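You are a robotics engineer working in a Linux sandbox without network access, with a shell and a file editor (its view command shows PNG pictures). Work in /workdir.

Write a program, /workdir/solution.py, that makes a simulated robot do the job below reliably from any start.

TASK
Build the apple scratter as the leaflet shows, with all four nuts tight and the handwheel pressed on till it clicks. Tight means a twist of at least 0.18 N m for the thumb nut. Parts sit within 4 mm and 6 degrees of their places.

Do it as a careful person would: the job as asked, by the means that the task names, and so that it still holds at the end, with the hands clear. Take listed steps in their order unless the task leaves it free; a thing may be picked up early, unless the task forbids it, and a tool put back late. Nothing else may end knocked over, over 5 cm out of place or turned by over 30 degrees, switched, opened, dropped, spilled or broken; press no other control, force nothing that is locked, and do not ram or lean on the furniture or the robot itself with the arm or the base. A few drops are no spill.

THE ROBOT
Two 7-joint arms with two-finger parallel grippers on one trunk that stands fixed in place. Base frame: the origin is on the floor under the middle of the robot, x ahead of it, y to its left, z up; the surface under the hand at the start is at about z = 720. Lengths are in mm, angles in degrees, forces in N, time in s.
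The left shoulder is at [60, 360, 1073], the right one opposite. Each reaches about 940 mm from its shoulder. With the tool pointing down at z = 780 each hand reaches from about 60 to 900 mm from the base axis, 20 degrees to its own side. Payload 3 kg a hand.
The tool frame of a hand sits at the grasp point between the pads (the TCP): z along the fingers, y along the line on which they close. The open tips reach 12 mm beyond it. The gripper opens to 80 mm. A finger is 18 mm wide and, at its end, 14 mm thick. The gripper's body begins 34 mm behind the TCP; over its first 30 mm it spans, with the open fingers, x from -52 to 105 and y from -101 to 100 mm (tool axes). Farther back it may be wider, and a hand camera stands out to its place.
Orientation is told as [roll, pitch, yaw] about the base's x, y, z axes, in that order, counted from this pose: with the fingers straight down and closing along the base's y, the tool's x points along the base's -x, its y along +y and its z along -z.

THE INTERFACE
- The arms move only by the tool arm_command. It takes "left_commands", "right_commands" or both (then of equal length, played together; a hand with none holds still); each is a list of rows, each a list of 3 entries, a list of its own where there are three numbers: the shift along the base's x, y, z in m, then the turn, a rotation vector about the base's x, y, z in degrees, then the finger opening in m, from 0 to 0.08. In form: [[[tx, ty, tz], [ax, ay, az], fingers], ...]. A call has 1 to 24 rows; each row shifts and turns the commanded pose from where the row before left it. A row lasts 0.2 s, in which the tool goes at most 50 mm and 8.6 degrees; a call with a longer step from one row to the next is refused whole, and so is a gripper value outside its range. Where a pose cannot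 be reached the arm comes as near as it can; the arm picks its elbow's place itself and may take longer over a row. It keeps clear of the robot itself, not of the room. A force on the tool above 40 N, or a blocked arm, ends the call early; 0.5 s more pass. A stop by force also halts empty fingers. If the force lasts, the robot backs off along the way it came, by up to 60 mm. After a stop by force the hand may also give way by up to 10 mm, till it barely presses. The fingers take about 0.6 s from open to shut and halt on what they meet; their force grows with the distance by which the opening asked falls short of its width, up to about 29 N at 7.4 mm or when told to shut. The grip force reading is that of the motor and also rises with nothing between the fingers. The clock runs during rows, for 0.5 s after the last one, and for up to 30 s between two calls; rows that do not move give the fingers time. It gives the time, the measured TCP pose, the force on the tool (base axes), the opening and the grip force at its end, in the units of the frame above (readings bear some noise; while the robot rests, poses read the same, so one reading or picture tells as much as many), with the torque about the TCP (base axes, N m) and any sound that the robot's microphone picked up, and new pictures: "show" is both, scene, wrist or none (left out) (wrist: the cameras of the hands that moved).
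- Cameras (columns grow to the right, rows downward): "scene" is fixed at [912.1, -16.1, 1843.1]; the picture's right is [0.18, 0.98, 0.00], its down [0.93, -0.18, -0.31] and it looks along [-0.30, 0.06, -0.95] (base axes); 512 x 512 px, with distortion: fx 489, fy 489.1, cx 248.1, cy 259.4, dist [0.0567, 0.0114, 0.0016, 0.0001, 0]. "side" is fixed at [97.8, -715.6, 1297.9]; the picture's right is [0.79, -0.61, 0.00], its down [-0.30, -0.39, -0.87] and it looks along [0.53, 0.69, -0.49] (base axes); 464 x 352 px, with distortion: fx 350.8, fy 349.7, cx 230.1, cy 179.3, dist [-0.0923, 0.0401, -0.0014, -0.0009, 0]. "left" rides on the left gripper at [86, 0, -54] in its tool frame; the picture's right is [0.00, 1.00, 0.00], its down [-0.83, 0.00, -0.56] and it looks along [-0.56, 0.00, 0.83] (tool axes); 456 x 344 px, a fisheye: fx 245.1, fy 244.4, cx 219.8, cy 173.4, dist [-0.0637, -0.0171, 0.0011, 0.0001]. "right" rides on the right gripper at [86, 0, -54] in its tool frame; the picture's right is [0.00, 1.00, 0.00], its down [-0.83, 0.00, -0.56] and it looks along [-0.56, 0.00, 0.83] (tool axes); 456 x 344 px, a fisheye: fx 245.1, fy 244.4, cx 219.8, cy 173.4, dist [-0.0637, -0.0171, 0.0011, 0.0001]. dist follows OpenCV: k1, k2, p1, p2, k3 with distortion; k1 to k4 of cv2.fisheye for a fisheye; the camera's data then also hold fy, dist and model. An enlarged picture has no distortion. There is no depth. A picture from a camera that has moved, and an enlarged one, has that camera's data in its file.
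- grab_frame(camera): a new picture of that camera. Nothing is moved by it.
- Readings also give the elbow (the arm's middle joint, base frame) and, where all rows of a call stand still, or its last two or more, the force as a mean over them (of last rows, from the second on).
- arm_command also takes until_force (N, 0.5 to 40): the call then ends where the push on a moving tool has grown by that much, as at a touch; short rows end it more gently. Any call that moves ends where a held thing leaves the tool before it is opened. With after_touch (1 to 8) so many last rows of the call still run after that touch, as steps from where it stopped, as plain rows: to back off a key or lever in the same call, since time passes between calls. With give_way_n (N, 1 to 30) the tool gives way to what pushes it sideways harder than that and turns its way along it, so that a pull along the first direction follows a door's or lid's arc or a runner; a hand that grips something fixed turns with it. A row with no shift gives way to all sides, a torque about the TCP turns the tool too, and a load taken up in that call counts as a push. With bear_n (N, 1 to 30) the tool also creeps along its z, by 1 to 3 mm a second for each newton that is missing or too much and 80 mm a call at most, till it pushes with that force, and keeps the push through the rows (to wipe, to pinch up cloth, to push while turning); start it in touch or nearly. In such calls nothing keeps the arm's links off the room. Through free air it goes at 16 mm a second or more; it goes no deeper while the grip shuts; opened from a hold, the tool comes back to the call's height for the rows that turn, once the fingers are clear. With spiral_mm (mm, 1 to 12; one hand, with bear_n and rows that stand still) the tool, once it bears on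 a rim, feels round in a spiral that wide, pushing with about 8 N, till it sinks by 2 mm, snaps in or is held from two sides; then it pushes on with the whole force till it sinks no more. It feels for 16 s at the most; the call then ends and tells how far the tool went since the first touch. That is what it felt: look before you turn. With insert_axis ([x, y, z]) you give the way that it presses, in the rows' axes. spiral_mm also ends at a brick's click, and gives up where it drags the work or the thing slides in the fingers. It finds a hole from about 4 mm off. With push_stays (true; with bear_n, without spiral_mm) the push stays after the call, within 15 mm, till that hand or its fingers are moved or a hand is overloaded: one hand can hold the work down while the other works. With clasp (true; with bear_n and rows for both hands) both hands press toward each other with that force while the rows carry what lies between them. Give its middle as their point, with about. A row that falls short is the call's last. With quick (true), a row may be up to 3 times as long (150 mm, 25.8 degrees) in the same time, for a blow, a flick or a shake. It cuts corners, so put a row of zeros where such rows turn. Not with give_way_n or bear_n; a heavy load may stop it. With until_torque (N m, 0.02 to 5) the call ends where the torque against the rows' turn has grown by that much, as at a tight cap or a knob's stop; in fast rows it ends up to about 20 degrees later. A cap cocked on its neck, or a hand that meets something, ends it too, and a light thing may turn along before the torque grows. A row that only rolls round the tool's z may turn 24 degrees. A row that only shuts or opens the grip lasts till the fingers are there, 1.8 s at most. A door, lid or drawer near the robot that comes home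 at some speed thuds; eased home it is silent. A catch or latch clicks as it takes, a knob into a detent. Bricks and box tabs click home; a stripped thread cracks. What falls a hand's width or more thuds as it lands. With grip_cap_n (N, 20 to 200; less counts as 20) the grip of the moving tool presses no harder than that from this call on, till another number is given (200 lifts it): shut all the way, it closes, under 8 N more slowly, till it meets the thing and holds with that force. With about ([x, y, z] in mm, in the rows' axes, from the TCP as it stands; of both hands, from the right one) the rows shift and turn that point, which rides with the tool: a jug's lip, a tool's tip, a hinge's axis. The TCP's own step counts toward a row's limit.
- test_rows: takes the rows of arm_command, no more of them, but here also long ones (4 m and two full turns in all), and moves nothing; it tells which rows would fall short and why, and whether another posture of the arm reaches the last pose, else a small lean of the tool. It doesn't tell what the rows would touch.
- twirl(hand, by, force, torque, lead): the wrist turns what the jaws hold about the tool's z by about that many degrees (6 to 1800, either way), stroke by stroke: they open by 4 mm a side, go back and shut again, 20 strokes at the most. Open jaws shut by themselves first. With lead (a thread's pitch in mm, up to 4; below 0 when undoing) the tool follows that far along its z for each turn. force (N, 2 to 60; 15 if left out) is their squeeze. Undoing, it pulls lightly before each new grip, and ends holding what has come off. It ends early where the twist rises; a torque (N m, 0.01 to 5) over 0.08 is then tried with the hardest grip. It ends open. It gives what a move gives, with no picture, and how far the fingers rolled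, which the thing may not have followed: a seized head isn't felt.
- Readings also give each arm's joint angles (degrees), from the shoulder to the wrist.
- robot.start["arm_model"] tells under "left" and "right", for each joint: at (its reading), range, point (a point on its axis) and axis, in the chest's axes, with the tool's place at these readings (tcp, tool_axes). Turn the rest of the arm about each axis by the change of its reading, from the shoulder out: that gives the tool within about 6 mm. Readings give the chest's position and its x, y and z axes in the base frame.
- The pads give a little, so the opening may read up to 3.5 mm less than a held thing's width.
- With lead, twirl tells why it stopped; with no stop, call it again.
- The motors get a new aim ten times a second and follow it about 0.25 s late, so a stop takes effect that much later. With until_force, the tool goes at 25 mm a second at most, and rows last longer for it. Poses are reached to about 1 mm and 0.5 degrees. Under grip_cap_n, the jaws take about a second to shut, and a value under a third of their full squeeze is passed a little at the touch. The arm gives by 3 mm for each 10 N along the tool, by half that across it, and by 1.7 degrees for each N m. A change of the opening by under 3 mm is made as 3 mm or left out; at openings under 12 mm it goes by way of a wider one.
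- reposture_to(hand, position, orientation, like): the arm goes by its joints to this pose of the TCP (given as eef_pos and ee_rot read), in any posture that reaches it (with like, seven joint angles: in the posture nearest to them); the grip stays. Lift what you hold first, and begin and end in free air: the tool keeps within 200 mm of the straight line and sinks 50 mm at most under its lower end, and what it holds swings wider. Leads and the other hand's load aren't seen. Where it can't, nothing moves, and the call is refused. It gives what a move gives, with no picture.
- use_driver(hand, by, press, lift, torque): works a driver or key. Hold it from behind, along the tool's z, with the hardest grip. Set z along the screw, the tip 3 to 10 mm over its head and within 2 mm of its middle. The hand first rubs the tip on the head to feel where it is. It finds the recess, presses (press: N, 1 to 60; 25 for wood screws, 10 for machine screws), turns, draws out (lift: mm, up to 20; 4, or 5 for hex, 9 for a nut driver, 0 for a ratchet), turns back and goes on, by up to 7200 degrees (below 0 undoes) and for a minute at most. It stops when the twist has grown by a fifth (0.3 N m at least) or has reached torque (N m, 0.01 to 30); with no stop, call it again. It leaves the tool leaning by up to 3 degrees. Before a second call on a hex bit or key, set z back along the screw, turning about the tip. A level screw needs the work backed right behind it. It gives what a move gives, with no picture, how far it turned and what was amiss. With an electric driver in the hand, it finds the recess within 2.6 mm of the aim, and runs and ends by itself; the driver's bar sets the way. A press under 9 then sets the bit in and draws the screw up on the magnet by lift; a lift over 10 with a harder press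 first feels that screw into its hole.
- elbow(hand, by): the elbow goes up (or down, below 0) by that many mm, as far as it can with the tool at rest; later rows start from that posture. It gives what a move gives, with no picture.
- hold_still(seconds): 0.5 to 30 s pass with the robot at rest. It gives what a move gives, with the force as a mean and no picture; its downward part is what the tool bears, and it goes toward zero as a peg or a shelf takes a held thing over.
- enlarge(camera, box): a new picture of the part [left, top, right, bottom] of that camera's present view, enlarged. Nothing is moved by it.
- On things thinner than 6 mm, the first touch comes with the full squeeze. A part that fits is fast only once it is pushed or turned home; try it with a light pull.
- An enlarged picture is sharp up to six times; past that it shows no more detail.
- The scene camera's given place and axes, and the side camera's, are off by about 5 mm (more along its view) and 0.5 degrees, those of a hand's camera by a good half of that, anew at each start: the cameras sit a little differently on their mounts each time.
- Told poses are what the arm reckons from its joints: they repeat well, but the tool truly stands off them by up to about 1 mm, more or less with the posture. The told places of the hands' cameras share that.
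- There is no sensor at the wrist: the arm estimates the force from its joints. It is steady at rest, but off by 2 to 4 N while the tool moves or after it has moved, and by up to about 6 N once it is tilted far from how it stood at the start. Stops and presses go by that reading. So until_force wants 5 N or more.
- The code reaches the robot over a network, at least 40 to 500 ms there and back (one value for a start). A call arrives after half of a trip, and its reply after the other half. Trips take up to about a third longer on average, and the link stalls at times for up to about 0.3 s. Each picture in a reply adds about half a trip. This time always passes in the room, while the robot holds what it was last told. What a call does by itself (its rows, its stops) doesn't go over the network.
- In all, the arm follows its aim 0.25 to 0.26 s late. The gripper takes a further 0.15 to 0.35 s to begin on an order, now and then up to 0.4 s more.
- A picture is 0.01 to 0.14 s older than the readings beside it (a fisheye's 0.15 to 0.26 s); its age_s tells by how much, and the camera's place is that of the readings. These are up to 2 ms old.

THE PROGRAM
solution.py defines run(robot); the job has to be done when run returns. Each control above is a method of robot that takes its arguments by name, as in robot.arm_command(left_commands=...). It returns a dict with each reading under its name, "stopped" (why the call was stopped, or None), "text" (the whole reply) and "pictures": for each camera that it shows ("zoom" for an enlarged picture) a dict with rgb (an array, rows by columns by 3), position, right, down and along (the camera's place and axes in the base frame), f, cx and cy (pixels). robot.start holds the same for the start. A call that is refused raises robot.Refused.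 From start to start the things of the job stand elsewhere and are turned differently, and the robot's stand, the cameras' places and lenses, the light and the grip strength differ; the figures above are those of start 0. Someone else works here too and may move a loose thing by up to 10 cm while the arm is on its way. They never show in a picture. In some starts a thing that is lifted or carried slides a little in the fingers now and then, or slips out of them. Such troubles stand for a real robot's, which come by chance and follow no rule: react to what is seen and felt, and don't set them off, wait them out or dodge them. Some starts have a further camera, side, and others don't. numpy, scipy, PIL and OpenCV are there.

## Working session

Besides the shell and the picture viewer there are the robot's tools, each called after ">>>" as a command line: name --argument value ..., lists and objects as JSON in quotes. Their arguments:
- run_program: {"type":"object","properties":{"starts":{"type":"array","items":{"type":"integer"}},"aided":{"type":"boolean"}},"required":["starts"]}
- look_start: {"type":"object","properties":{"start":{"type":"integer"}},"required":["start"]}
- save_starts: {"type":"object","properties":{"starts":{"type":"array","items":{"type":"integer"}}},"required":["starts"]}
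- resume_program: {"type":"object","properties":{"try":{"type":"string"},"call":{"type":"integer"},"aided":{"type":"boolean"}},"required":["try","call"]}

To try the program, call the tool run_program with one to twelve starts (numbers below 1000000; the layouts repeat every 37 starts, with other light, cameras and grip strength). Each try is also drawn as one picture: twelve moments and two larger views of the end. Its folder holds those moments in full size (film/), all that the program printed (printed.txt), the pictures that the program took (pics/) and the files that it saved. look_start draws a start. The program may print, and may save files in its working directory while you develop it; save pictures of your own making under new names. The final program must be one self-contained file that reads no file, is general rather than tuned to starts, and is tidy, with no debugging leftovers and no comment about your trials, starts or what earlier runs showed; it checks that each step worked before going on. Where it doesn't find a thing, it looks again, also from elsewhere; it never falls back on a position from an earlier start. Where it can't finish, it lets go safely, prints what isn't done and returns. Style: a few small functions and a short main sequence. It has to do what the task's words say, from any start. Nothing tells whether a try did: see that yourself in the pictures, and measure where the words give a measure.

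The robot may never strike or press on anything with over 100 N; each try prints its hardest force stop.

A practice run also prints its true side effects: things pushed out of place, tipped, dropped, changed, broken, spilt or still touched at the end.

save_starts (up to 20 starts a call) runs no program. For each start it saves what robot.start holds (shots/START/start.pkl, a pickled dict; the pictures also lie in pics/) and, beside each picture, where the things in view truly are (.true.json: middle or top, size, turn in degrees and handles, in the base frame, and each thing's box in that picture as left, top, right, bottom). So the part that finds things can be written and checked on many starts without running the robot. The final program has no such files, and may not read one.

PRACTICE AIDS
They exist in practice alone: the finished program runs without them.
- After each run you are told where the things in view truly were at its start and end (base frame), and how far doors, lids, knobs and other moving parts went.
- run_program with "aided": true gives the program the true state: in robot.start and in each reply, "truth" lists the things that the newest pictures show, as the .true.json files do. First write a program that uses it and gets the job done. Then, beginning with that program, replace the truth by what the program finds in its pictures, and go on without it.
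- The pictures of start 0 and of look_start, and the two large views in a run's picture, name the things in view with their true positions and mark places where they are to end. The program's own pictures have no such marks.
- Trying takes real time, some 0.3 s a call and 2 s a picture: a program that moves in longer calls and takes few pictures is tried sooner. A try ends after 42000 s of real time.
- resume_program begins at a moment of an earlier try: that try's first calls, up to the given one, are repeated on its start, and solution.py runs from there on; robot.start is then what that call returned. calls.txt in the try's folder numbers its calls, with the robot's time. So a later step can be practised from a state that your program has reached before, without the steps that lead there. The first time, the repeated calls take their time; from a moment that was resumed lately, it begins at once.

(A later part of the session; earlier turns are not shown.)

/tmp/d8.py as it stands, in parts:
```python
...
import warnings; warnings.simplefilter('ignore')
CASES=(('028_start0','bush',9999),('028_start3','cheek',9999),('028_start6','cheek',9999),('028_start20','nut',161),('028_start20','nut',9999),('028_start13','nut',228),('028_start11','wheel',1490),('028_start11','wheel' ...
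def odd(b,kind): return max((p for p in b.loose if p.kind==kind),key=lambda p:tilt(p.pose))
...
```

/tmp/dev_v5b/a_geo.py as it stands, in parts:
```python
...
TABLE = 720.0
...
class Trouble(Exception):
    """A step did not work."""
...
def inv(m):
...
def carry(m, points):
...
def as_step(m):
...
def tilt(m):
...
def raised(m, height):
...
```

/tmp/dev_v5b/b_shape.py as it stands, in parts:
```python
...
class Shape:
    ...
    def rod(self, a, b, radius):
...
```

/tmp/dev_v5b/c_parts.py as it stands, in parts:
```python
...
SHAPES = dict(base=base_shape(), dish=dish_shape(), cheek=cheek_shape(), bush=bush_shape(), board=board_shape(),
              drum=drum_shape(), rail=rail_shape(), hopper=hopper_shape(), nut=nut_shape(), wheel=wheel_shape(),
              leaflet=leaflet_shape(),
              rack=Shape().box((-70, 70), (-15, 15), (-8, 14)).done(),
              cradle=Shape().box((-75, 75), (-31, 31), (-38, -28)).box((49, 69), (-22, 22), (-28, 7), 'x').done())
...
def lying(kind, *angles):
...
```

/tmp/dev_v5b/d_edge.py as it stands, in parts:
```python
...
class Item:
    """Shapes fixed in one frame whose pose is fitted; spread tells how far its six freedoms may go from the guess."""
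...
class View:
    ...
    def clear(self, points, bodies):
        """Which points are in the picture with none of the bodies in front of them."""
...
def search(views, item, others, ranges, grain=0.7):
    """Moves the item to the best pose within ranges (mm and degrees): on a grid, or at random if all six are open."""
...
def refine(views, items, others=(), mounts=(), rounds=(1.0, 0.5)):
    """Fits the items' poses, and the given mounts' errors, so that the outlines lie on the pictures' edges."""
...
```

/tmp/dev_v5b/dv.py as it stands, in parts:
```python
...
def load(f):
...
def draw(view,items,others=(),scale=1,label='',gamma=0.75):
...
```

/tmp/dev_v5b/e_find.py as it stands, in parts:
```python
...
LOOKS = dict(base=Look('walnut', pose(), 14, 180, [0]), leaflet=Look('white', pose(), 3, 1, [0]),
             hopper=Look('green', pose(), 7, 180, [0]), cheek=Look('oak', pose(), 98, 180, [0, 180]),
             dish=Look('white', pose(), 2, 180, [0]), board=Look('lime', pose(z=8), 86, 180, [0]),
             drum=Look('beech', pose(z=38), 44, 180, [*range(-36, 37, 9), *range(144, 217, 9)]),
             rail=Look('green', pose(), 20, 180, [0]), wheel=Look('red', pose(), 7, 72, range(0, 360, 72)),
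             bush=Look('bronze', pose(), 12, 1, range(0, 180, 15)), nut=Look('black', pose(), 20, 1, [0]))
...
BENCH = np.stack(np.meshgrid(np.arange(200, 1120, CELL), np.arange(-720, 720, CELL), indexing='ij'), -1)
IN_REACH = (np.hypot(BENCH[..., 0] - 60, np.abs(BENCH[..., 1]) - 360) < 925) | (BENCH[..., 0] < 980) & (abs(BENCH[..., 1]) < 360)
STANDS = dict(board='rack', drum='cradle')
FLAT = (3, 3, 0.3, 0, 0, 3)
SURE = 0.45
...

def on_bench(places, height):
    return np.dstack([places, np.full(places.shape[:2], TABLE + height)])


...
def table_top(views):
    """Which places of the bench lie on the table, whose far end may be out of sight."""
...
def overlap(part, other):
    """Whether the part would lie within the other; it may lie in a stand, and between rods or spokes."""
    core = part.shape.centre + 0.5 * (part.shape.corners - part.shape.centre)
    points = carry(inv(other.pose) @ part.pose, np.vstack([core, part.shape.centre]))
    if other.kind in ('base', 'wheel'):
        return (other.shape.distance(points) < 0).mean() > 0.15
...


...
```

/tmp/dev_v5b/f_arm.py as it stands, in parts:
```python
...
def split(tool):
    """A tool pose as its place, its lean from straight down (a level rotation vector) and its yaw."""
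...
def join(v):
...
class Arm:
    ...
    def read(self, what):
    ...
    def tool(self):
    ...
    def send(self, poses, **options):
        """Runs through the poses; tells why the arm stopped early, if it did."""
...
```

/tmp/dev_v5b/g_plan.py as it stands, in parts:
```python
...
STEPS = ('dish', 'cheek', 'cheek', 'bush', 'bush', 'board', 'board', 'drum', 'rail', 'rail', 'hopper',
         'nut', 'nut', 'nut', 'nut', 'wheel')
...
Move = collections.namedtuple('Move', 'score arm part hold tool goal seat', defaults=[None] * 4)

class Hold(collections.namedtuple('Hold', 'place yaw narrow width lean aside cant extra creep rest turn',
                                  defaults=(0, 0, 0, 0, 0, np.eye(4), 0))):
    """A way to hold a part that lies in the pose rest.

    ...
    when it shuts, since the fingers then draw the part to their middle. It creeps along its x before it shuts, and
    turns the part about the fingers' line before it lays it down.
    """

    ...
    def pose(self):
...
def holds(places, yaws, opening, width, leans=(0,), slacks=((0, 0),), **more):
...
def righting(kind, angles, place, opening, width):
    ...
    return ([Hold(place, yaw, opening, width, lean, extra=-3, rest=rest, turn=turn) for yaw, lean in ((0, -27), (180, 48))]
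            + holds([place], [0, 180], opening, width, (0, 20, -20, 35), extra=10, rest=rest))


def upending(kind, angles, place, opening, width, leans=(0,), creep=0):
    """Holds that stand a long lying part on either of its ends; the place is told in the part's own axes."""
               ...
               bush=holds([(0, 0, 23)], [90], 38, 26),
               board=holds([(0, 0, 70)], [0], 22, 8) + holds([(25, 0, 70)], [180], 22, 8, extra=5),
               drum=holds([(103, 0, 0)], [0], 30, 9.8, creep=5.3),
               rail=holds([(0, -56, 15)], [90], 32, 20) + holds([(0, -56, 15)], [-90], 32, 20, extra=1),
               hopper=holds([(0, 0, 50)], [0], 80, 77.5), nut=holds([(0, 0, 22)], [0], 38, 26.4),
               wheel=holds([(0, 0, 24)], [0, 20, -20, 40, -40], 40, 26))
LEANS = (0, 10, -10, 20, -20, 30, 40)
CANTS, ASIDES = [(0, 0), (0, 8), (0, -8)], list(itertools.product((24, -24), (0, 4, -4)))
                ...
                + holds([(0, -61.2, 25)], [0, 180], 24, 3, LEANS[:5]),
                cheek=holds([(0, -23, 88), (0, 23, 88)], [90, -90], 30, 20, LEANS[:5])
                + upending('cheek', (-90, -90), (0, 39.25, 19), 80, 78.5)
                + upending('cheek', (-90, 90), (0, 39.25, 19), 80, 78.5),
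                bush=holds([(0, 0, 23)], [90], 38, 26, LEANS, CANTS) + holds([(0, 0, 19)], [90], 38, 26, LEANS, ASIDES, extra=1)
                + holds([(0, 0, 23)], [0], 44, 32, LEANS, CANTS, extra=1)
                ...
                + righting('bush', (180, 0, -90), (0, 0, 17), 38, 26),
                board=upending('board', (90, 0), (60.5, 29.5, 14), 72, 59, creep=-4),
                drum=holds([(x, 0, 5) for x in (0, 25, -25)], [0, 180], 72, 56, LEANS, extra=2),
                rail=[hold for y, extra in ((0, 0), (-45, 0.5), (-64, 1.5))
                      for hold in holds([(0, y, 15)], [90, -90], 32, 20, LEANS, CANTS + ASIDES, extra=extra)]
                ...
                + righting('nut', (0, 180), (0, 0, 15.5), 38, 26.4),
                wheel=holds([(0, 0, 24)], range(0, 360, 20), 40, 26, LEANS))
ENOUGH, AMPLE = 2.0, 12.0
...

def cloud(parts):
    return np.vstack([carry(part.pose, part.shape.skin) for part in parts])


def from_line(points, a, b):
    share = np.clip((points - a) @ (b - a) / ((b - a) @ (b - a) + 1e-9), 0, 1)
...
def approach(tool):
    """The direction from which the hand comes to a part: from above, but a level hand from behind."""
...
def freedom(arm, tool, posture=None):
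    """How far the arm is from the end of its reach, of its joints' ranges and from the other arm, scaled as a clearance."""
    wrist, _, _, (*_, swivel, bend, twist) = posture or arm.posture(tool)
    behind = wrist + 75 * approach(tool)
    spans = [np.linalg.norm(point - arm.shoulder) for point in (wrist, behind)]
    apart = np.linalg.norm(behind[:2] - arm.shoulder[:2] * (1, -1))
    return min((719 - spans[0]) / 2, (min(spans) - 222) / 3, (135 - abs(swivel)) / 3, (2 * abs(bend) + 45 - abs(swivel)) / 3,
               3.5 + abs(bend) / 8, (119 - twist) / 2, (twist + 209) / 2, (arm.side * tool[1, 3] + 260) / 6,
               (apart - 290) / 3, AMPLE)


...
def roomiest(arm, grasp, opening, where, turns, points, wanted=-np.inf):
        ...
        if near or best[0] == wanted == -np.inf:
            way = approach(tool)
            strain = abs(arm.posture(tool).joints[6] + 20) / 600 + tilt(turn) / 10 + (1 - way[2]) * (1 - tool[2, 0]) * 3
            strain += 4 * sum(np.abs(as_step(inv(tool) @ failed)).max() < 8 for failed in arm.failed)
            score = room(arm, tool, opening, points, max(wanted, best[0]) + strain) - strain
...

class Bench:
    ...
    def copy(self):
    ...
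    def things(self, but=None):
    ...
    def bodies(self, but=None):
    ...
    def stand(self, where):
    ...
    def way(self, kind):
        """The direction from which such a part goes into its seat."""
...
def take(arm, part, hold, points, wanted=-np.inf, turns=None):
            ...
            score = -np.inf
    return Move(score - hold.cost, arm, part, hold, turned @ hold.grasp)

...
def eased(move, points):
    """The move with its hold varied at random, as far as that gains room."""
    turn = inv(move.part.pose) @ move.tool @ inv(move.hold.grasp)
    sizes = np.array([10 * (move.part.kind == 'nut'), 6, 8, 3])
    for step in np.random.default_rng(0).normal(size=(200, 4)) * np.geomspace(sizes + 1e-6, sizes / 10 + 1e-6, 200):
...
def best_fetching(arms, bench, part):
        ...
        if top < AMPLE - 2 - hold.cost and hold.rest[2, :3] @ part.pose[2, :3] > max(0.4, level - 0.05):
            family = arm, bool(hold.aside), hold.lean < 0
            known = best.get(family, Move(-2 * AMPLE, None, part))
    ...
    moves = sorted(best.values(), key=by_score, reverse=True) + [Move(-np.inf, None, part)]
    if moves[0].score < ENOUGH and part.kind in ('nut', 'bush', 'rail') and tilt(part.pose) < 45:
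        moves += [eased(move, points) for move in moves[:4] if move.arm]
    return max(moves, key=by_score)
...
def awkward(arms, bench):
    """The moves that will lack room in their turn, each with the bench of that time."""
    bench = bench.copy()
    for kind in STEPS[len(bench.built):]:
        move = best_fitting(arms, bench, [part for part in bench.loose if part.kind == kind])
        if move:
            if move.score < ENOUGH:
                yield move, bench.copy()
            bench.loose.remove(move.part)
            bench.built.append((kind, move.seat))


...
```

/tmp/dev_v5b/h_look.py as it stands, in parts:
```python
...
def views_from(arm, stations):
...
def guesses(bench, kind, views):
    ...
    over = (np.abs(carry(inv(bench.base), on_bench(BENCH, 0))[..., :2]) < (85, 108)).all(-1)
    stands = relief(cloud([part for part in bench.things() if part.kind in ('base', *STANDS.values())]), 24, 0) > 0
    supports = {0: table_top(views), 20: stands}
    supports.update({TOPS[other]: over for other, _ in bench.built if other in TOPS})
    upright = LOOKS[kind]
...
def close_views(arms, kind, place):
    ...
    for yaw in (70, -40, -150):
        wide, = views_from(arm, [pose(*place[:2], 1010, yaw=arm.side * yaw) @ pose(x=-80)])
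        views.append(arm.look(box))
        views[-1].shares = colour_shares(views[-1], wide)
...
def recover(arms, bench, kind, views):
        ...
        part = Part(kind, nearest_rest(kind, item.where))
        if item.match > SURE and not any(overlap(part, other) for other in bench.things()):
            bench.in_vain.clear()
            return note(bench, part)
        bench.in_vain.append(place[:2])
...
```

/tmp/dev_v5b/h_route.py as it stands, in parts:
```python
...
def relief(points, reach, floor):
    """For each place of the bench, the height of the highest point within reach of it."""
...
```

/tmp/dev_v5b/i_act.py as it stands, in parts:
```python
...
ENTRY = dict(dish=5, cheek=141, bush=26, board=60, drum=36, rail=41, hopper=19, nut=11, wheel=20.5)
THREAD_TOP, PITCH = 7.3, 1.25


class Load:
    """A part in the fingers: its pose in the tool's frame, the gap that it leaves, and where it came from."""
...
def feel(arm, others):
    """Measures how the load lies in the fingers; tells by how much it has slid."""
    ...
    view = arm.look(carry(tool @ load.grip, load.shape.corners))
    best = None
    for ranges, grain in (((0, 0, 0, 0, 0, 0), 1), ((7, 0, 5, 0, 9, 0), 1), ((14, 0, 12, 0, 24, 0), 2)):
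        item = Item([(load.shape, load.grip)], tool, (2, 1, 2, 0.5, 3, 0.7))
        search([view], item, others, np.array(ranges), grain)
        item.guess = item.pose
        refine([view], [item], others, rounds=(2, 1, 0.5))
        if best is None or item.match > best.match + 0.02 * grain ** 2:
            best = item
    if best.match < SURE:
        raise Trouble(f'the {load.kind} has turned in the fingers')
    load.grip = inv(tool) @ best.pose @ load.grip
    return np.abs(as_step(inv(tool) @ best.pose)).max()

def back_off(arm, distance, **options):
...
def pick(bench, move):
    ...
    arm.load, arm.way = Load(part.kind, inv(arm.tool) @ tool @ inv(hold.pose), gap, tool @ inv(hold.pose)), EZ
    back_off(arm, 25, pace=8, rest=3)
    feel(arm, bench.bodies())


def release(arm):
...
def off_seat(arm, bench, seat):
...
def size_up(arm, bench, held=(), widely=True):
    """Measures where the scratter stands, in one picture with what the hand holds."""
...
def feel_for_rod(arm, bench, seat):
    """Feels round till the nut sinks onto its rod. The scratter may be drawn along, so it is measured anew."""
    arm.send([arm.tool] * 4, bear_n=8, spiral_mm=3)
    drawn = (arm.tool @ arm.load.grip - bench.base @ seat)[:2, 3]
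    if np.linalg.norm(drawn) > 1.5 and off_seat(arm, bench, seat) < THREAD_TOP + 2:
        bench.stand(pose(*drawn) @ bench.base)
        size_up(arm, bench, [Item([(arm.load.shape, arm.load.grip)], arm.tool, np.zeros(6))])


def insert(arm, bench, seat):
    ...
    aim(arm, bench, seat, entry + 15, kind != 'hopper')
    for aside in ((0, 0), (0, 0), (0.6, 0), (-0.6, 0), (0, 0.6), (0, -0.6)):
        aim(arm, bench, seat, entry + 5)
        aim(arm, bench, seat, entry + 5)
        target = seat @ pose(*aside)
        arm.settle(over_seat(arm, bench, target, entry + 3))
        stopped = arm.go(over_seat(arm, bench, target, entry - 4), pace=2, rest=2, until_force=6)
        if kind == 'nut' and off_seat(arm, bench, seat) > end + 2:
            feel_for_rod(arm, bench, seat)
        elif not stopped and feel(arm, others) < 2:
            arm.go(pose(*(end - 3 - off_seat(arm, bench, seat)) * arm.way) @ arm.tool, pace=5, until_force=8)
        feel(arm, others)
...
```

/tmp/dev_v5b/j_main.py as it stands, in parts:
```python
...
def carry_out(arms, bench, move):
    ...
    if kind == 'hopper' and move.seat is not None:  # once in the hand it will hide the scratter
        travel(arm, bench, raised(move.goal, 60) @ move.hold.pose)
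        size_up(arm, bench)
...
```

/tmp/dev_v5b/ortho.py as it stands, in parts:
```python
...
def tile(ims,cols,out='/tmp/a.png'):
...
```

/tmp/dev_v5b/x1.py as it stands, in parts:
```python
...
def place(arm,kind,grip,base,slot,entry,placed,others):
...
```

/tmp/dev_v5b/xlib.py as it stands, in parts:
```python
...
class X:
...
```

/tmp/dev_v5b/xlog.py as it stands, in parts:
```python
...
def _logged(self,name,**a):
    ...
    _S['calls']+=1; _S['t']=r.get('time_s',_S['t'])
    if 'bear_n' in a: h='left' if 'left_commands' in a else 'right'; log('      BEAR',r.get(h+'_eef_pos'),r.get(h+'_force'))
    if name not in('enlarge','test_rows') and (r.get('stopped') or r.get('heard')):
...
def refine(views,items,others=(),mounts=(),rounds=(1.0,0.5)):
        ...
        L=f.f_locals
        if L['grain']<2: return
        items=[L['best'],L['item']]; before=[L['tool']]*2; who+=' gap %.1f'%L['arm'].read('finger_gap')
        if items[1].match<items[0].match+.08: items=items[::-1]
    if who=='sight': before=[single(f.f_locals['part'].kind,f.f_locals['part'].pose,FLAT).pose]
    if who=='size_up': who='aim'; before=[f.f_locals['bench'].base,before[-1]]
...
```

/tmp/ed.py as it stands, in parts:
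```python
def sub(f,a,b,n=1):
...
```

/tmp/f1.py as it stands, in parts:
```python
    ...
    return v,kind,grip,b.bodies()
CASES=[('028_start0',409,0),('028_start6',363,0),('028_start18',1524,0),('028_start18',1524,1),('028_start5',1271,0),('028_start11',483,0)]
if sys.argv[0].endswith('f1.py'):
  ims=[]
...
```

```bash
cd /workdir && cat > /tmp/e1.py <<'EOF'
exec(open('/tmp/ed.py').read())
# 1 insertion
sub('i_act.py','''    """Feels round till the nut sinks onto its rod. The scratter may be drawn along, so it is measured anew."""
    arm.send([arm.tool] * 4, bear_n=8, spiral_mm=3)
    drawn = (arm.tool @ arm.load.grip - bench.base @ seat)[:2, 3]
    if np.linalg.norm(drawn) > 1.5 and off_seat(arm, bench, seat) < THREAD_TOP + 2:
        bench.stand(pose(*drawn) @ bench.base)
        size_up(arm, bench, [Item([(arm.load.shape, arm.load.grip)], arm.tool, np.zeros(6))])
''','''    """Feels round for the rods; tells whether the load sank onto them. The scratter may be drawn along by that."""
    height = off_seat(arm, bench, seat)
    arm.send([arm.tool] * 4, bear_n=8, spiral_mm=3)
    drawn = (arm.tool @ arm.load.grip - bench.base @ seat)[:2, 3]
    sunk = off_seat(arm, bench, seat) < max(height - 3, THREAD_TOP + 2)
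    if sunk and np.linalg.norm(drawn) > 1.5:
        bench.stand(pose(*drawn) @ bench.base)
        size_up(arm, bench, [Item([(arm.load.shape, arm.load.grip)], arm.tool, np.zeros(6))], arm.load.kind != 'hopper')
    return sunk
''')
sub('i_act.py','''    for aside in ((0, 0), (0, 0), (0.6, 0), (-0.6, 0), (0, 0.6), (0, -0.6)):
''','''    for attempt, (x, y, yaw) in enumerate(ATTEMPTS):
''')
sub('i_act.py','''        target = seat @ pose(*aside)
''','''        target = seat @ pose(x, y, yaw=yaw)
''')
sub('i_act.py','''        if kind == 'nut' and off_seat(arm, bench, seat) > end + 2:
            feel_for_rod(arm, bench, seat)
        elif not stopped and feel(arm, others) < 2:
''','''        on_rods = kind == 'nut' or stopped and attempt % 2 and kind in ('cheek', 'rail', 'hopper')
        if on_rods and off_seat(arm, bench, seat) > end + 2:
            stopped = not feel_for_rod(arm, bench, seat)
        if not stopped and kind != 'nut' and feel(arm, others) < 2:
''')
sub('i_act.py','''THREAD_TOP, PITCH = 7.3, 1.25
''','''THREAD_TOP, PITCH = 7.3, 1.25
# How far aside and turned a part is offered at each attempt.
ATTEMPTS = ((0, 0, 0), (0, 0, 0), (0.7, 0, 0), (-0.7, 0, 0.35), (0, 0.7, 0), (0, -0.7, -0.35))
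''')
sub('j_main.py','raised(move.goal, 60)','raised(move.goal, 26)')
# 2 freedom
sub('g_plan.py','''    behind = wrist + 75 * approach(tool)
''','''    way = approach(tool)
    behind, level = wrist + 75 * way, 1 - way[2]
''')
sub('g_plan.py','''    return min((719 - spans[0]) / 2, (min(spans) - 222) / 3, (135 - abs(swivel)) / 3, (2 * abs(bend) + 45 - abs(swivel)) / 3,
               3.5 + abs(bend) / 8, (119 - twist) / 2, (twist + 209) / 2, (arm.side * tool[1, 3] + 260) / 6,
               (apart - 290) / 3, AMPLE)''','''    return min((719 - max(spans)) / (2 + 4 * level), (min(spans) - 222) / (3 + 4 * level), (135 - abs(swivel)) / 3,
               (2 * abs(bend) + 45 - abs(swivel)) / 3, 3.5 + abs(bend) / 8, (119 - twist) / 2, (twist + 209) / 2,
               (arm.side * tool[1, 3] + 260) / 6, (apart - 290) / 3, (SIDEWAYS + 60 - abs(behind[1])) / 3, AMPLE)''')
sub('g_plan.py','"""How far the arm is from the end of its reach, of its joints\' ranges and from the other arm, scaled as a clearance."""','"""How far the arm is from the ends of its reach and its joints, the other arm and the walls, scaled as a clearance."""')
sub('e_find.py','''IN_REACH = (np.hypot(BENCH[..., 0] - 60, np.abs(BENCH[..., 1]) - 360) < 925) | (BENCH[..., 0] < 980) & (abs(BENCH[..., 1]) < 360)
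''','''SIDEWAYS = 660
IN_REACH = np.hypot(BENCH[..., 0] - 60, (np.abs(BENCH[..., 1]) - 360).clip(0)) < 925
IN_REACH &= np.abs(BENCH[..., 1]) < SIDEWAYS
''')
# 3 close views
sub('h_look.py','''        wide, = views_from(arm, [pose(*place[:2], 1010, yaw=arm.side * yaw) @ pose(x=-80)])
''','''        station = pose(*place[:2], 1010, yaw=arm.side * yaw) @ pose(x=-80)
        station[1, 3] = np.clip(station[1, 3], 120 - SIDEWAYS, SIDEWAYS - 120)
        wide, = views_from(arm, [station])
''')
# holds
sub('g_plan.py',"'place yaw narrow width lean aside cant extra creep rest turn',\n                                  defaults=(0, 0, 0, 0, 0, np.eye(4), 0))","'place yaw narrow width lean aside cant extra creep rest turn worth',\n                                  defaults=(0, 0, 0, 0, 0, np.eye(4), 0, 1))")
sub('g_plan.py','''    turns the part about the fingers' line before it lays it down.
''','''    turns the part about the fingers' line before it lays it down. Extra and worth make a hold a later choice.
''')
sub('g_plan.py',"+ holds([place], [0, 180], opening, width, (0, 20, -20, 35), extra=10, rest=rest))","+ holds([place], [0, 180], opening, width, (0, 20, -20, 35), CANTS, worth=1 / 5, rest=rest))")
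sub('g_plan.py','''    return Move(score - hold.cost, arm, part, hold, turned @ hold.grasp)''','''    score -= hold.cost
    return Move(min(score, score * hold.worth), arm, part, hold, turned @ hold.grasp)''')
sub('g_plan.py','''                cheek=holds([(0, -23, 88), (0, 23, 88)], [90, -90], 30, 20, LEANS[:5])
''','''                cheek=holds([(0, -23, 88), (0, 23, 88)], [90, -90], 30, 20, LEANS[:5])
                + holds([(0, -60, 88), (0, 60, 88)], [90, -90], 30, 20, LEANS[:5], worth=1 / 3)
                + [hold for roll in (90, -90) for hold in holds([(0, 0, 178)], [90, -90], 30, 20, rest=lying('cheek', roll))]
''')
sub('g_plan.py','''                board=upending('board', (90, 0), (60.5, 29.5, 14), 72, 59, creep=-4),
''','''                board=upending('board', (90, 0), (60.5, 29.5, 14), 72, 59, creep=-4)
                + [hold for pitch in (90, -90) for hold in holds([(0, 0, 95)], [0, 180], 22, 8, rest=lying('board', 0, pitch))],
''')
sub('g_plan.py',"wheel=holds([(0, 0, 24)], [0, 20","wheel=holds([(0, 0, 25)], [0, 20")
sub('g_plan.py',"wheel=holds([(0, 0, 24)], range","wheel=holds([(0, 0, 25)], range")
sub('g_plan.py',"sizes = np.array([10 * (move.part.kind == 'nut'), 6, 8, 3])","sizes = np.array([10 * (move.part.kind == 'nut' and abs(move.part.pose[2, 2]) > 0.9), 6, 8, 3])")
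sub('g_plan.py',"family = arm, bool(hold.aside), hold.lean < 0","family = arm, bool(hold.aside), hold.lean < 0, hold.turn")
sub('g_plan.py','''    if moves[0].score < ENOUGH and part.kind in ('nut', 'bush', 'rail') and tilt(part.pose) < 45:
        moves += [eased(move, points) for move in moves[:4] if move.arm]''','''    if moves[0].score < ENOUGH and part.kind in ('nut', 'bush', 'rail'):
        moves += [eased(move, points) for move in [move for move in moves if move.arm and not move.hold.turn][:4]]''')
# perched parts
sub('g_plan.py','''        if move:
            if move.score < ENOUGH:
                yield move, bench.copy()
''','''        if move:
            if move.score < ENOUGH:
                yield move, bench.copy()
            elif kind != first and kind not in STANDS and cloud([move.part])[:, 2].min() > TABLE + 2.5:
                yield move._replace(score=0), bench.copy()
''')
sub('g_plan.py','''    """The moves that will lack room in their turn, each with the bench of that time."""
    bench = bench.copy()
''','''    """The moves that will lack room in their turn or whose part lies on another, each with the bench of that time."""
    bench, first = bench.copy(), STEPS[len(bench.built)]
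''')
sub('e_find.py','''    """Whether the part would lie within the other; it may lie in a stand, and between rods or spokes."""''','''    """Whether the part would lie within the other; it may lie in a stand, between rods or spokes, and on a ledge."""''')
sub('e_find.py',"    if other.kind in ('base', 'wheel'):","    if other.kind in ('base', 'wheel') or other.kind in ('hopper', 'dish') and cloud([part])[:, 2].min() > other.pose[2, 3] + 2:")
sub('g_plan.py','''def cloud(parts):
    return np.vstack([carry(part.pose, part.shape.skin) for part in parts])


''','')
sub('e_find.py','''def on_bench(places''','''def cloud(parts):
    return np.vstack([carry(part.pose, part.shape.skin) for part in parts])


def on_bench(places''')
sub('h_look.py','''    stands = relief(cloud([part for part in bench.things() if part.kind in ('base', *STANDS.values())]), 24, 0) > 0
    supports = {0: table_top(views), 20: stands}
''','''    supports = {0: table_top(views)}
    for top, kinds in ((7, ('hopper', 'dish', 'wheel')), (20, ('base', *STANDS.values()))):
        for part in [part for part in bench.things() if part.kind in kinds and part.pose[2, 3] < TABLE + 45]:
            supports[top] = supports.get(top, False) | (relief(cloud([part]), 24, 0) > 0)
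''')
# recover
sub('h_look.py','''        if item.match > SURE and not any(overlap(part, other) for other in bench.things()):
            bench.in_vain.clear()
''','''        ousted = [other for other in bench.things() if overlap(part, other)]
        if item.match > SURE + 0.2 * bool(ousted) and all(
                other in bench.loose and LOOKS[other.kind].colour != LOOKS[kind].colour for other in ousted):
            bench.loose, bench.in_vain = [other for other in bench.loose if other not in ousted], []
''')
# feel
sub('i_act.py','''    best = None
    for ranges, grain in (((0, 0, 0, 0, 0, 0), 1), ((7, 0, 5, 0, 9, 0), 1), ((14, 0, 12, 0, 24, 0), 2)):
        item = Item([(load.shape, load.grip)], tool, (2, 1, 2, 0.5, 3, 0.7))
        search([view], item, others, np.array(ranges), grain)
        item.guess = item.pose
        refine([view], [item], others, rounds=(2, 1, 0.5))
        if best is None or item.match > best.match + 0.02 * grain ** 2:
            best = item
    if best.match < SURE:
''','''    best = None
    for (x, z), (shift, turn), margin in SLIDES:
        item = Item([(load.shape, load.grip)], tool @ pose(x, 0, z), (2, 1, 2, 0.5, 3, 0.7))
        search([view], item, others, np.array([shift, 0, 0.8 * shift, 0, turn, 0]), max(1, shift / 7))
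        item.guess = item.pose
        refine([view], [item], others, rounds=(2, 1, 0.5))
        if best is None or item.match > best.match + margin and item.seen > 0.4 * best.seen:
            best = item
        if best.seen < 0.02:
            return 0
    if best.match < SURE:
''')
sub('i_act.py','''# How far aside and turned''','''# Where a load may have slid to along the pads, how far round there it is sought, and how much better it has to match.
SLIDES = [((0, 0), (0, 0), 0), ((0, 0), (7, 9), 0.02), ((0, 0), (14, 24), 0.08)]
SLIDES += [(place, (9, 9), 0.1) for place in ((0, 17), (-17, 0), (17, 0), (-15, 15), (15, 15))]
# How far aside and turned''')
sub('i_act.py','''    back_off(arm, 25, pace=8, rest=3)
    feel(arm, bench.bodies())
''','''    back_off(arm, 25, pace=8, rest=3)
    if feel(arm, bench.bodies()) > 12 and hold.cost < 3 and not hold.turn:
        raise Trouble(f'the {part.kind} has slid too far in the fingers')
''')
EOF
python3 /tmp/e1.py && ./build.sh && cat dev/dv.py | head -40
```

```text
import glob,pickle,json,sys,time,os
for _f in sorted(glob.glob('/workdir/dev/[a-w]_*.py')): exec(compile(open(_f).read(),_f,'exec'))
np.set_printoptions(suppress=True,precision=2,linewidth=200)
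def load(f):
    if f.endswith('.pkl'): return pickle.load(open(f,'rb'))
    p={k:(np.array(v) if isinstance(v,list) else v) for k,v in json.load(open(f[:-4]+'.json')).items()}
    p['rgb']=cv2.imread(f)[:,:,::-1]; return p
def tile(ims,cols,out='/tmp/a.png'):
    H=max(i.shape[0] for i in ims);W=max(i.shape[1] for i in ims)
    o=np.zeros((H*((len(ims)+cols-1)//cols),W*cols,3),np.uint8)
    for k,i in enumerate(ims): o[k//cols*H:k//cols*H+i.shape[0],k%cols*W:k%cols*W+i.shape[1]]=i
    cv2.imwrite(out,o)
def draw(view,items,others=(),scale=1,label='',gamma=0.75):
    im=(255*(view.rgb[:,:,::-1]/255)**gamma).astype(np.uint8).copy()
    if scale!=1: im=cv2.resize(im,None,fx=scale,fy=scale,interpolation=cv2.INTER_CUBIC)
    for e in gather([view],items,others,2):
        w=e.nearest(np.zeros(e.count),max(0.4,e.pixel))[1]
        for q,k in zip((view.project(e.points)+.5)*scale-.5,w):
            cv2.circle(im,(int(q[0]*16),int(q[1]*16)),14,(255,255,0) if k>.4 else (255,0,255),-1,cv2.LINE_AA,4)
    cv2.putText(im,label,(3,14),0,.45,(0,255,255))
    return im
def ortho(view,frame,half,size=540,grid=10,label='',gamma=0.7):
    s=size/(2*half); u=(np.arange(size)+.5)/s-half
    U,V=np.meshgrid(u,-u)
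    im=view.sample(carry(frame,np.dstack([U,V,0*U])))[:,:,::-1]
    im=np.clip(255*(im/255.)**gamma,0,255).astype(np.uint8).copy()
    for g in np.arange(-(half//grid)*grid,half+1,grid):
        for g2 in np.arange(-(half//grid)*grid,half+1,grid):
            cv2.circle(im,(int((g+half)*s),int((g2+half)*s)),1,(255,255,0) if g and g2 else (255,0,255),-1)
        if g%(2*grid)==0:
            cv2.putText(im,'%d'%g,(int((g+half)*s)-8,size-3),0,.35,(0,255,255)); cv2.putText(im,'%d'%g,(0,int((half-g)*s)+3),0,.35,(0,255,255))
    cv2.putText(im,label,(30,14),0,.5,(0,0,255))
    return im
def show(m): return '(%.1f %.1f %.1f | %.2f %.2f %.2f)'%(*m[:3,3],*Rotation.from_matrix(m[:3,:3]).as_euler('xyz',degrees=True))
```

```bash
cd /workdir && cat > /tmp/e2.py <<'EOF'
exec(open('/tmp/ed.py').read())
sub('i_act.py','''    if feel(arm, bench.bodies()) > 12 and hold.cost < 3 and not hold.turn:
''','''    feel(arm, bench.bodies())
    if np.linalg.norm((inv(arm.load.grip) - hold.pose)[:3, 3]) > 12:
''')
EOF
python3 /tmp/e2.py; cat > /tmp/f2.py <<'EOF'
exec(open('/tmp/f1.py').read().replace("endswith('f1.py')","endswith('xx')"))
class A:
    def __init__(s,v,kind,grip): s.load=Load(kind,grip,0,None); s.tool=v.tool; s.v=v
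    def look(s,p): return s.v
check_grip=lambda a:None
ims=[]
for c in CASES+[('028_start0',409,1),('028_start5',1271,1)]:
    v,kind,grip,others=case(*c); a=A(v,kind,grip); t=time.time()
    try: r=feel(a,others)
    except Trouble as e: r=str(e)
    it=Item([(SHAPES[kind],a.load.grip)],v.tool,np.zeros(6)); refine([v],[it],others,rounds=(.5,))
    print(c,kind,r,as_step(a.load.grip@inv(grip)),'%.2f/%.2f %.1fs'%(it.match,it.seen,time.time()-t))
    ims.append(cv2.resize(draw(v,[it],others),(380,287)))
tile(ims,4)
EOF
python3 /tmp/f2.py
```

```text
('028_start0', 409, 0) cheek 17.249074067783567 [ 1.68 -0.09 17.25 -0.02 -0.02  0.07] 0.92/0.17 0.3s
('028_start6', 363, 0) cheek 21.459767139250744 [ 1.25 -0.31 21.46 -0.02 -0.41  0.07] 0.85/0.16 0.2s
('028_start18', 1524, 0) cheek 19.269827032567832 [-19.27   0.21  -1.83   0.14  -0.35   0.01] 0.87/0.22 0.2s
('028_start18', 1524, 1) cheek 19.425058219196444 [-19.43   0.2   -1.54   0.03  -0.3    0.09] 0.88/0.22 0.2s
('028_start5', 1271, 0) hopper 21.628518515675182 [ 0.12  0.13 21.63  0.2  -0.05 -0.25] 0.66/0.47 0.6s
('028_start11', 483, 0) bush 1.5347450645825802 [-0.91  0.04  1.53  0.08  0.23 -0.07] 0.90/0.29 0.3s
('028_start0', 409, 1) cheek 17.217877108402718 [ 1.74 -0.1  17.22 -0.02  0.05  0.09] 0.93/0.17 0.2s
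('028_start5', 1271, 1) hopper 20.71881018640738 [ 0.5  -0.12 20.72  0.15 -1.6  -0.24] 0.58/0.46 0.5s
```

View /tmp/a.png

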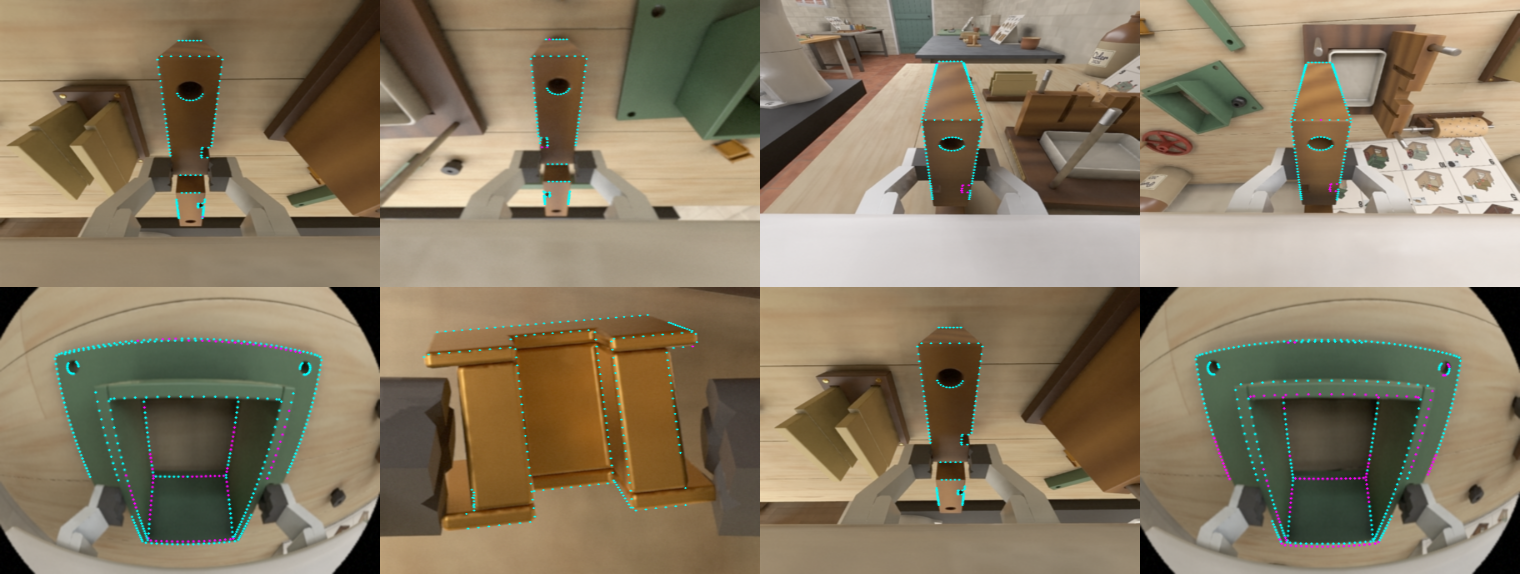

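```bash
cd /workdir && sed -i "s/(('028_start0','bush',9999),/(/" /tmp/d8.py && (python3 /tmp/d8.py 2>&1 | cut -c1-250) & (cd /workdir; python3 /tmp/p6.py 0 3 4 5 6 7 8 11 13 2>&1 | cut -c1-330); wait
```

```text
028_start3 2 cheek (612.1 201.4 725.3 | -0.20 34.74 90.89) fit -11.9 fetch 2.7 drag -inf shifts 32 touches 0 [('cheek', 623, 70), ('rack', 600, 259), ('rack', 600, 298), ('board', 600, 259), ('board', 600, 298)] 6s
028_start6 2 cheek (645.0 -159.1 730.2 | 0.51 66.98 -71.22) fit -54.1 fetch -14.8 drag -inf shifts 0 touches 12 [('base', 590, -45), ('dish', 590, -45), ('bush', 667, -228)] 2s
028_start20 0 nut (829.6 58.2 742.2 | 180.00 0.00 -177.33) fit -444.8 fetch -3.3 drag -0.6 shifts 29 touches 20 [('leaflet', 850, 62), ('nut', 801, -39)] 8s
028_start20 14 nut (829.6 58.2 742.2 | 180.00 0.00 -177.33) fit -444.8 fetch -10.4 drag -14.0 shifts 39 touches 20 [('board', 662, 38), ('nut', 701, -24), ('leaflet', 850, 62)] 12s
028_start13 0 nut (743.2 25.9 741.8 | -180.00 -0.00 -52.00) fit -449.2 fetch 5.1 drag 5.8 shifts 40 touches 19 [('base', 625, 111), ('nut', 712, -50), ('nut', 639, -39)] 11s
028_start11 15 wheel (888.0 -604.9 753.3 | -174.77 -21.49 -3.60) fit -368.6 fetch -inf drag 5.3 shifts 56 touches 22 [] 6s
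028_start11 15 wheel (819.9 -484.5 753.5 | 174.96 -21.65 -4.33) fit -368.3 fetch -inf drag -inf shifts 0 touches 29 [] 0s
028_start18 5 board (600.1 360.7 736.1 | 10.52 0.46 179.81) fit -8.2 fetch -inf drag -inf shifts 70 touches 0 [('rack', 601, 360), ('rack', 601, 400), ('board', 601, 400)] 2s
028_start4 2 cheek (484.7 -464.2 815.0 | -90.00 -0.00 -134.84) fit -22.9 fetch 7.6 drag -inf shifts 0 touches 0 [('bush', 482, -308), ('nut', 379, -379)] 0s
028_start8 6 board (367.7 251.5 773.4 | -135.32 90.00 0.00) fit 1.0 fetch -15.4 drag -inf shifts 42 touches 0 [('nut', 379, 140)] 2s
028_start18 2 cheek (440.1 89.5 815.3 | -90.00 0.00 179.60) fit 7.3 fetch 8.2 drag -inf shifts 0 touches 0 [('nut', 340, 0)] 1s
0  c n r n n 42s/5
3  n w n @0[nut(829,31)l 3.1 l37 c6] 48s/6
4  b n n @0[nut(826,-9)r 3.4 l20 o24 c4] 35s/4
5  w b b n n n 42s/4
6  n r c n b @0[rail(791,-59)r 4.9 l-20 o24 c4] 105s/24
7  n @0[nut(796,40)l 4.1 l-10 c-8] @0[bush(819,-34)l 0.3 l-20 c2] 37s/6
8  n n w b n b 45s/4
11  n c w 28s/3
13  n n @0[DRAG wheel(896,-132)r 5.4 by [ -78. -134.] tool (864.6 -166.1 744.4 | 0.00 15.00 -165.00)] 54s/14
```

```bash
cd /workdir && cat > /tmp/e3.py <<'EOF'
exec(open('/tmp/ed.py').read())
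sub('g_plan.py',"board=holds([(0, 0, 70)], [0], 22, 8) + holds([(25, 0, 70)], [180], 22, 8, extra=5),","board=holds([(0, 0, 70)], [0], 22, 8) + holds([(25, 0, 70)], [180], 22, 8, extra=5)\n               + holds([(0, 0, 75)], [0], 13, 8, extra=5),")
sub('xlog.py',"""        if L['grain']<2: return
        items=[L['best'],L['item']]; before=[L['tool']]*2; who+=' gap %.1f'%L['arm'].read('finger_gap')
        if items[1].match<items[0].match+.08: items=items[::-1]
""","""        if (L['x'],L['z'])!=SLIDES[-1][0]: return
        items=[L['item'] if L['item'].match>L['best'].match+L['margin'] else L['best']]; before=[L['tool']]; who+=' gap %.1f'%L['arm'].read('finger_gap')
""")
sub('xlog.py',"log('      BEAR',r.get(h+'_eef_pos'),r.get(h+'_force'))","log('      BEAR',r.get(h+'_eef_pos'),r.get(h+'_force'),' '.join(l for l in r['text'].split('\\n') if 'first touch' in l or 'spiral' in l)[:260])")
EOF
python3 /tmp/e3.py
cat > dev/xbias.py <<'EOF'


_over,_rng,_bias=over_seat,np.random.default_rng(),{}
def over_seat(arm,bench,seat,height):
    key=arm.load.kind,len(bench.built)
    if key not in _bias and key in(('cheek',1),('rail',9),('hopper',10)):
        a=_rng.uniform(0,6.28); _bias[key]=pose(1.8*np.cos(a),1.8*np.sin(a)); log('BIAS',key,_bias[key][:2,3])
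    return _over(arm,bench,seat@_bias.get(key,np.eye(4)),height)
EOF
python3 /tmp/d8.py 2>&1 | grep board | cut -c1-200; ./build.sh dev/xlog.py dev/xbias.py; rm -rf /tmp/dev_v6; cp -r dev /tmp/dev_v6
```

```text
028_start3 2 cheek (612.1 201.4 725.3 | -0.20 34.74 90.89) fit -11.9 fetch 2.7 drag -inf shifts 32 touches 0 [('cheek', 623, 70), ('rack', 600, 259), ('rack', 600, 298), ('board', 600, 259), ('board',
028_start20 14 nut (829.6 58.2 742.2 | 180.00 0.00 -177.33) fit -444.8 fetch -10.4 drag -14.0 shifts 39 touches 20 [('board', 662, 38), ('nut', 701, -24), ('leaflet', 850, 62)] 10s
028_start18 5 board (600.1 360.7 736.1 | 10.52 0.46 179.81) fit -2.8 fetch -inf drag -inf shifts 70 touches 0 [('rack', 601, 360), ('rack', 601, 400), ('board', 601, 400)] 2s
028_start8 6 board (367.7 251.5 773.4 | -135.32 90.00 0.00) fit 1.0 fetch -15.4 drag -inf shifts 42 touches 0 [('nut', 379, 140)] 2s
```

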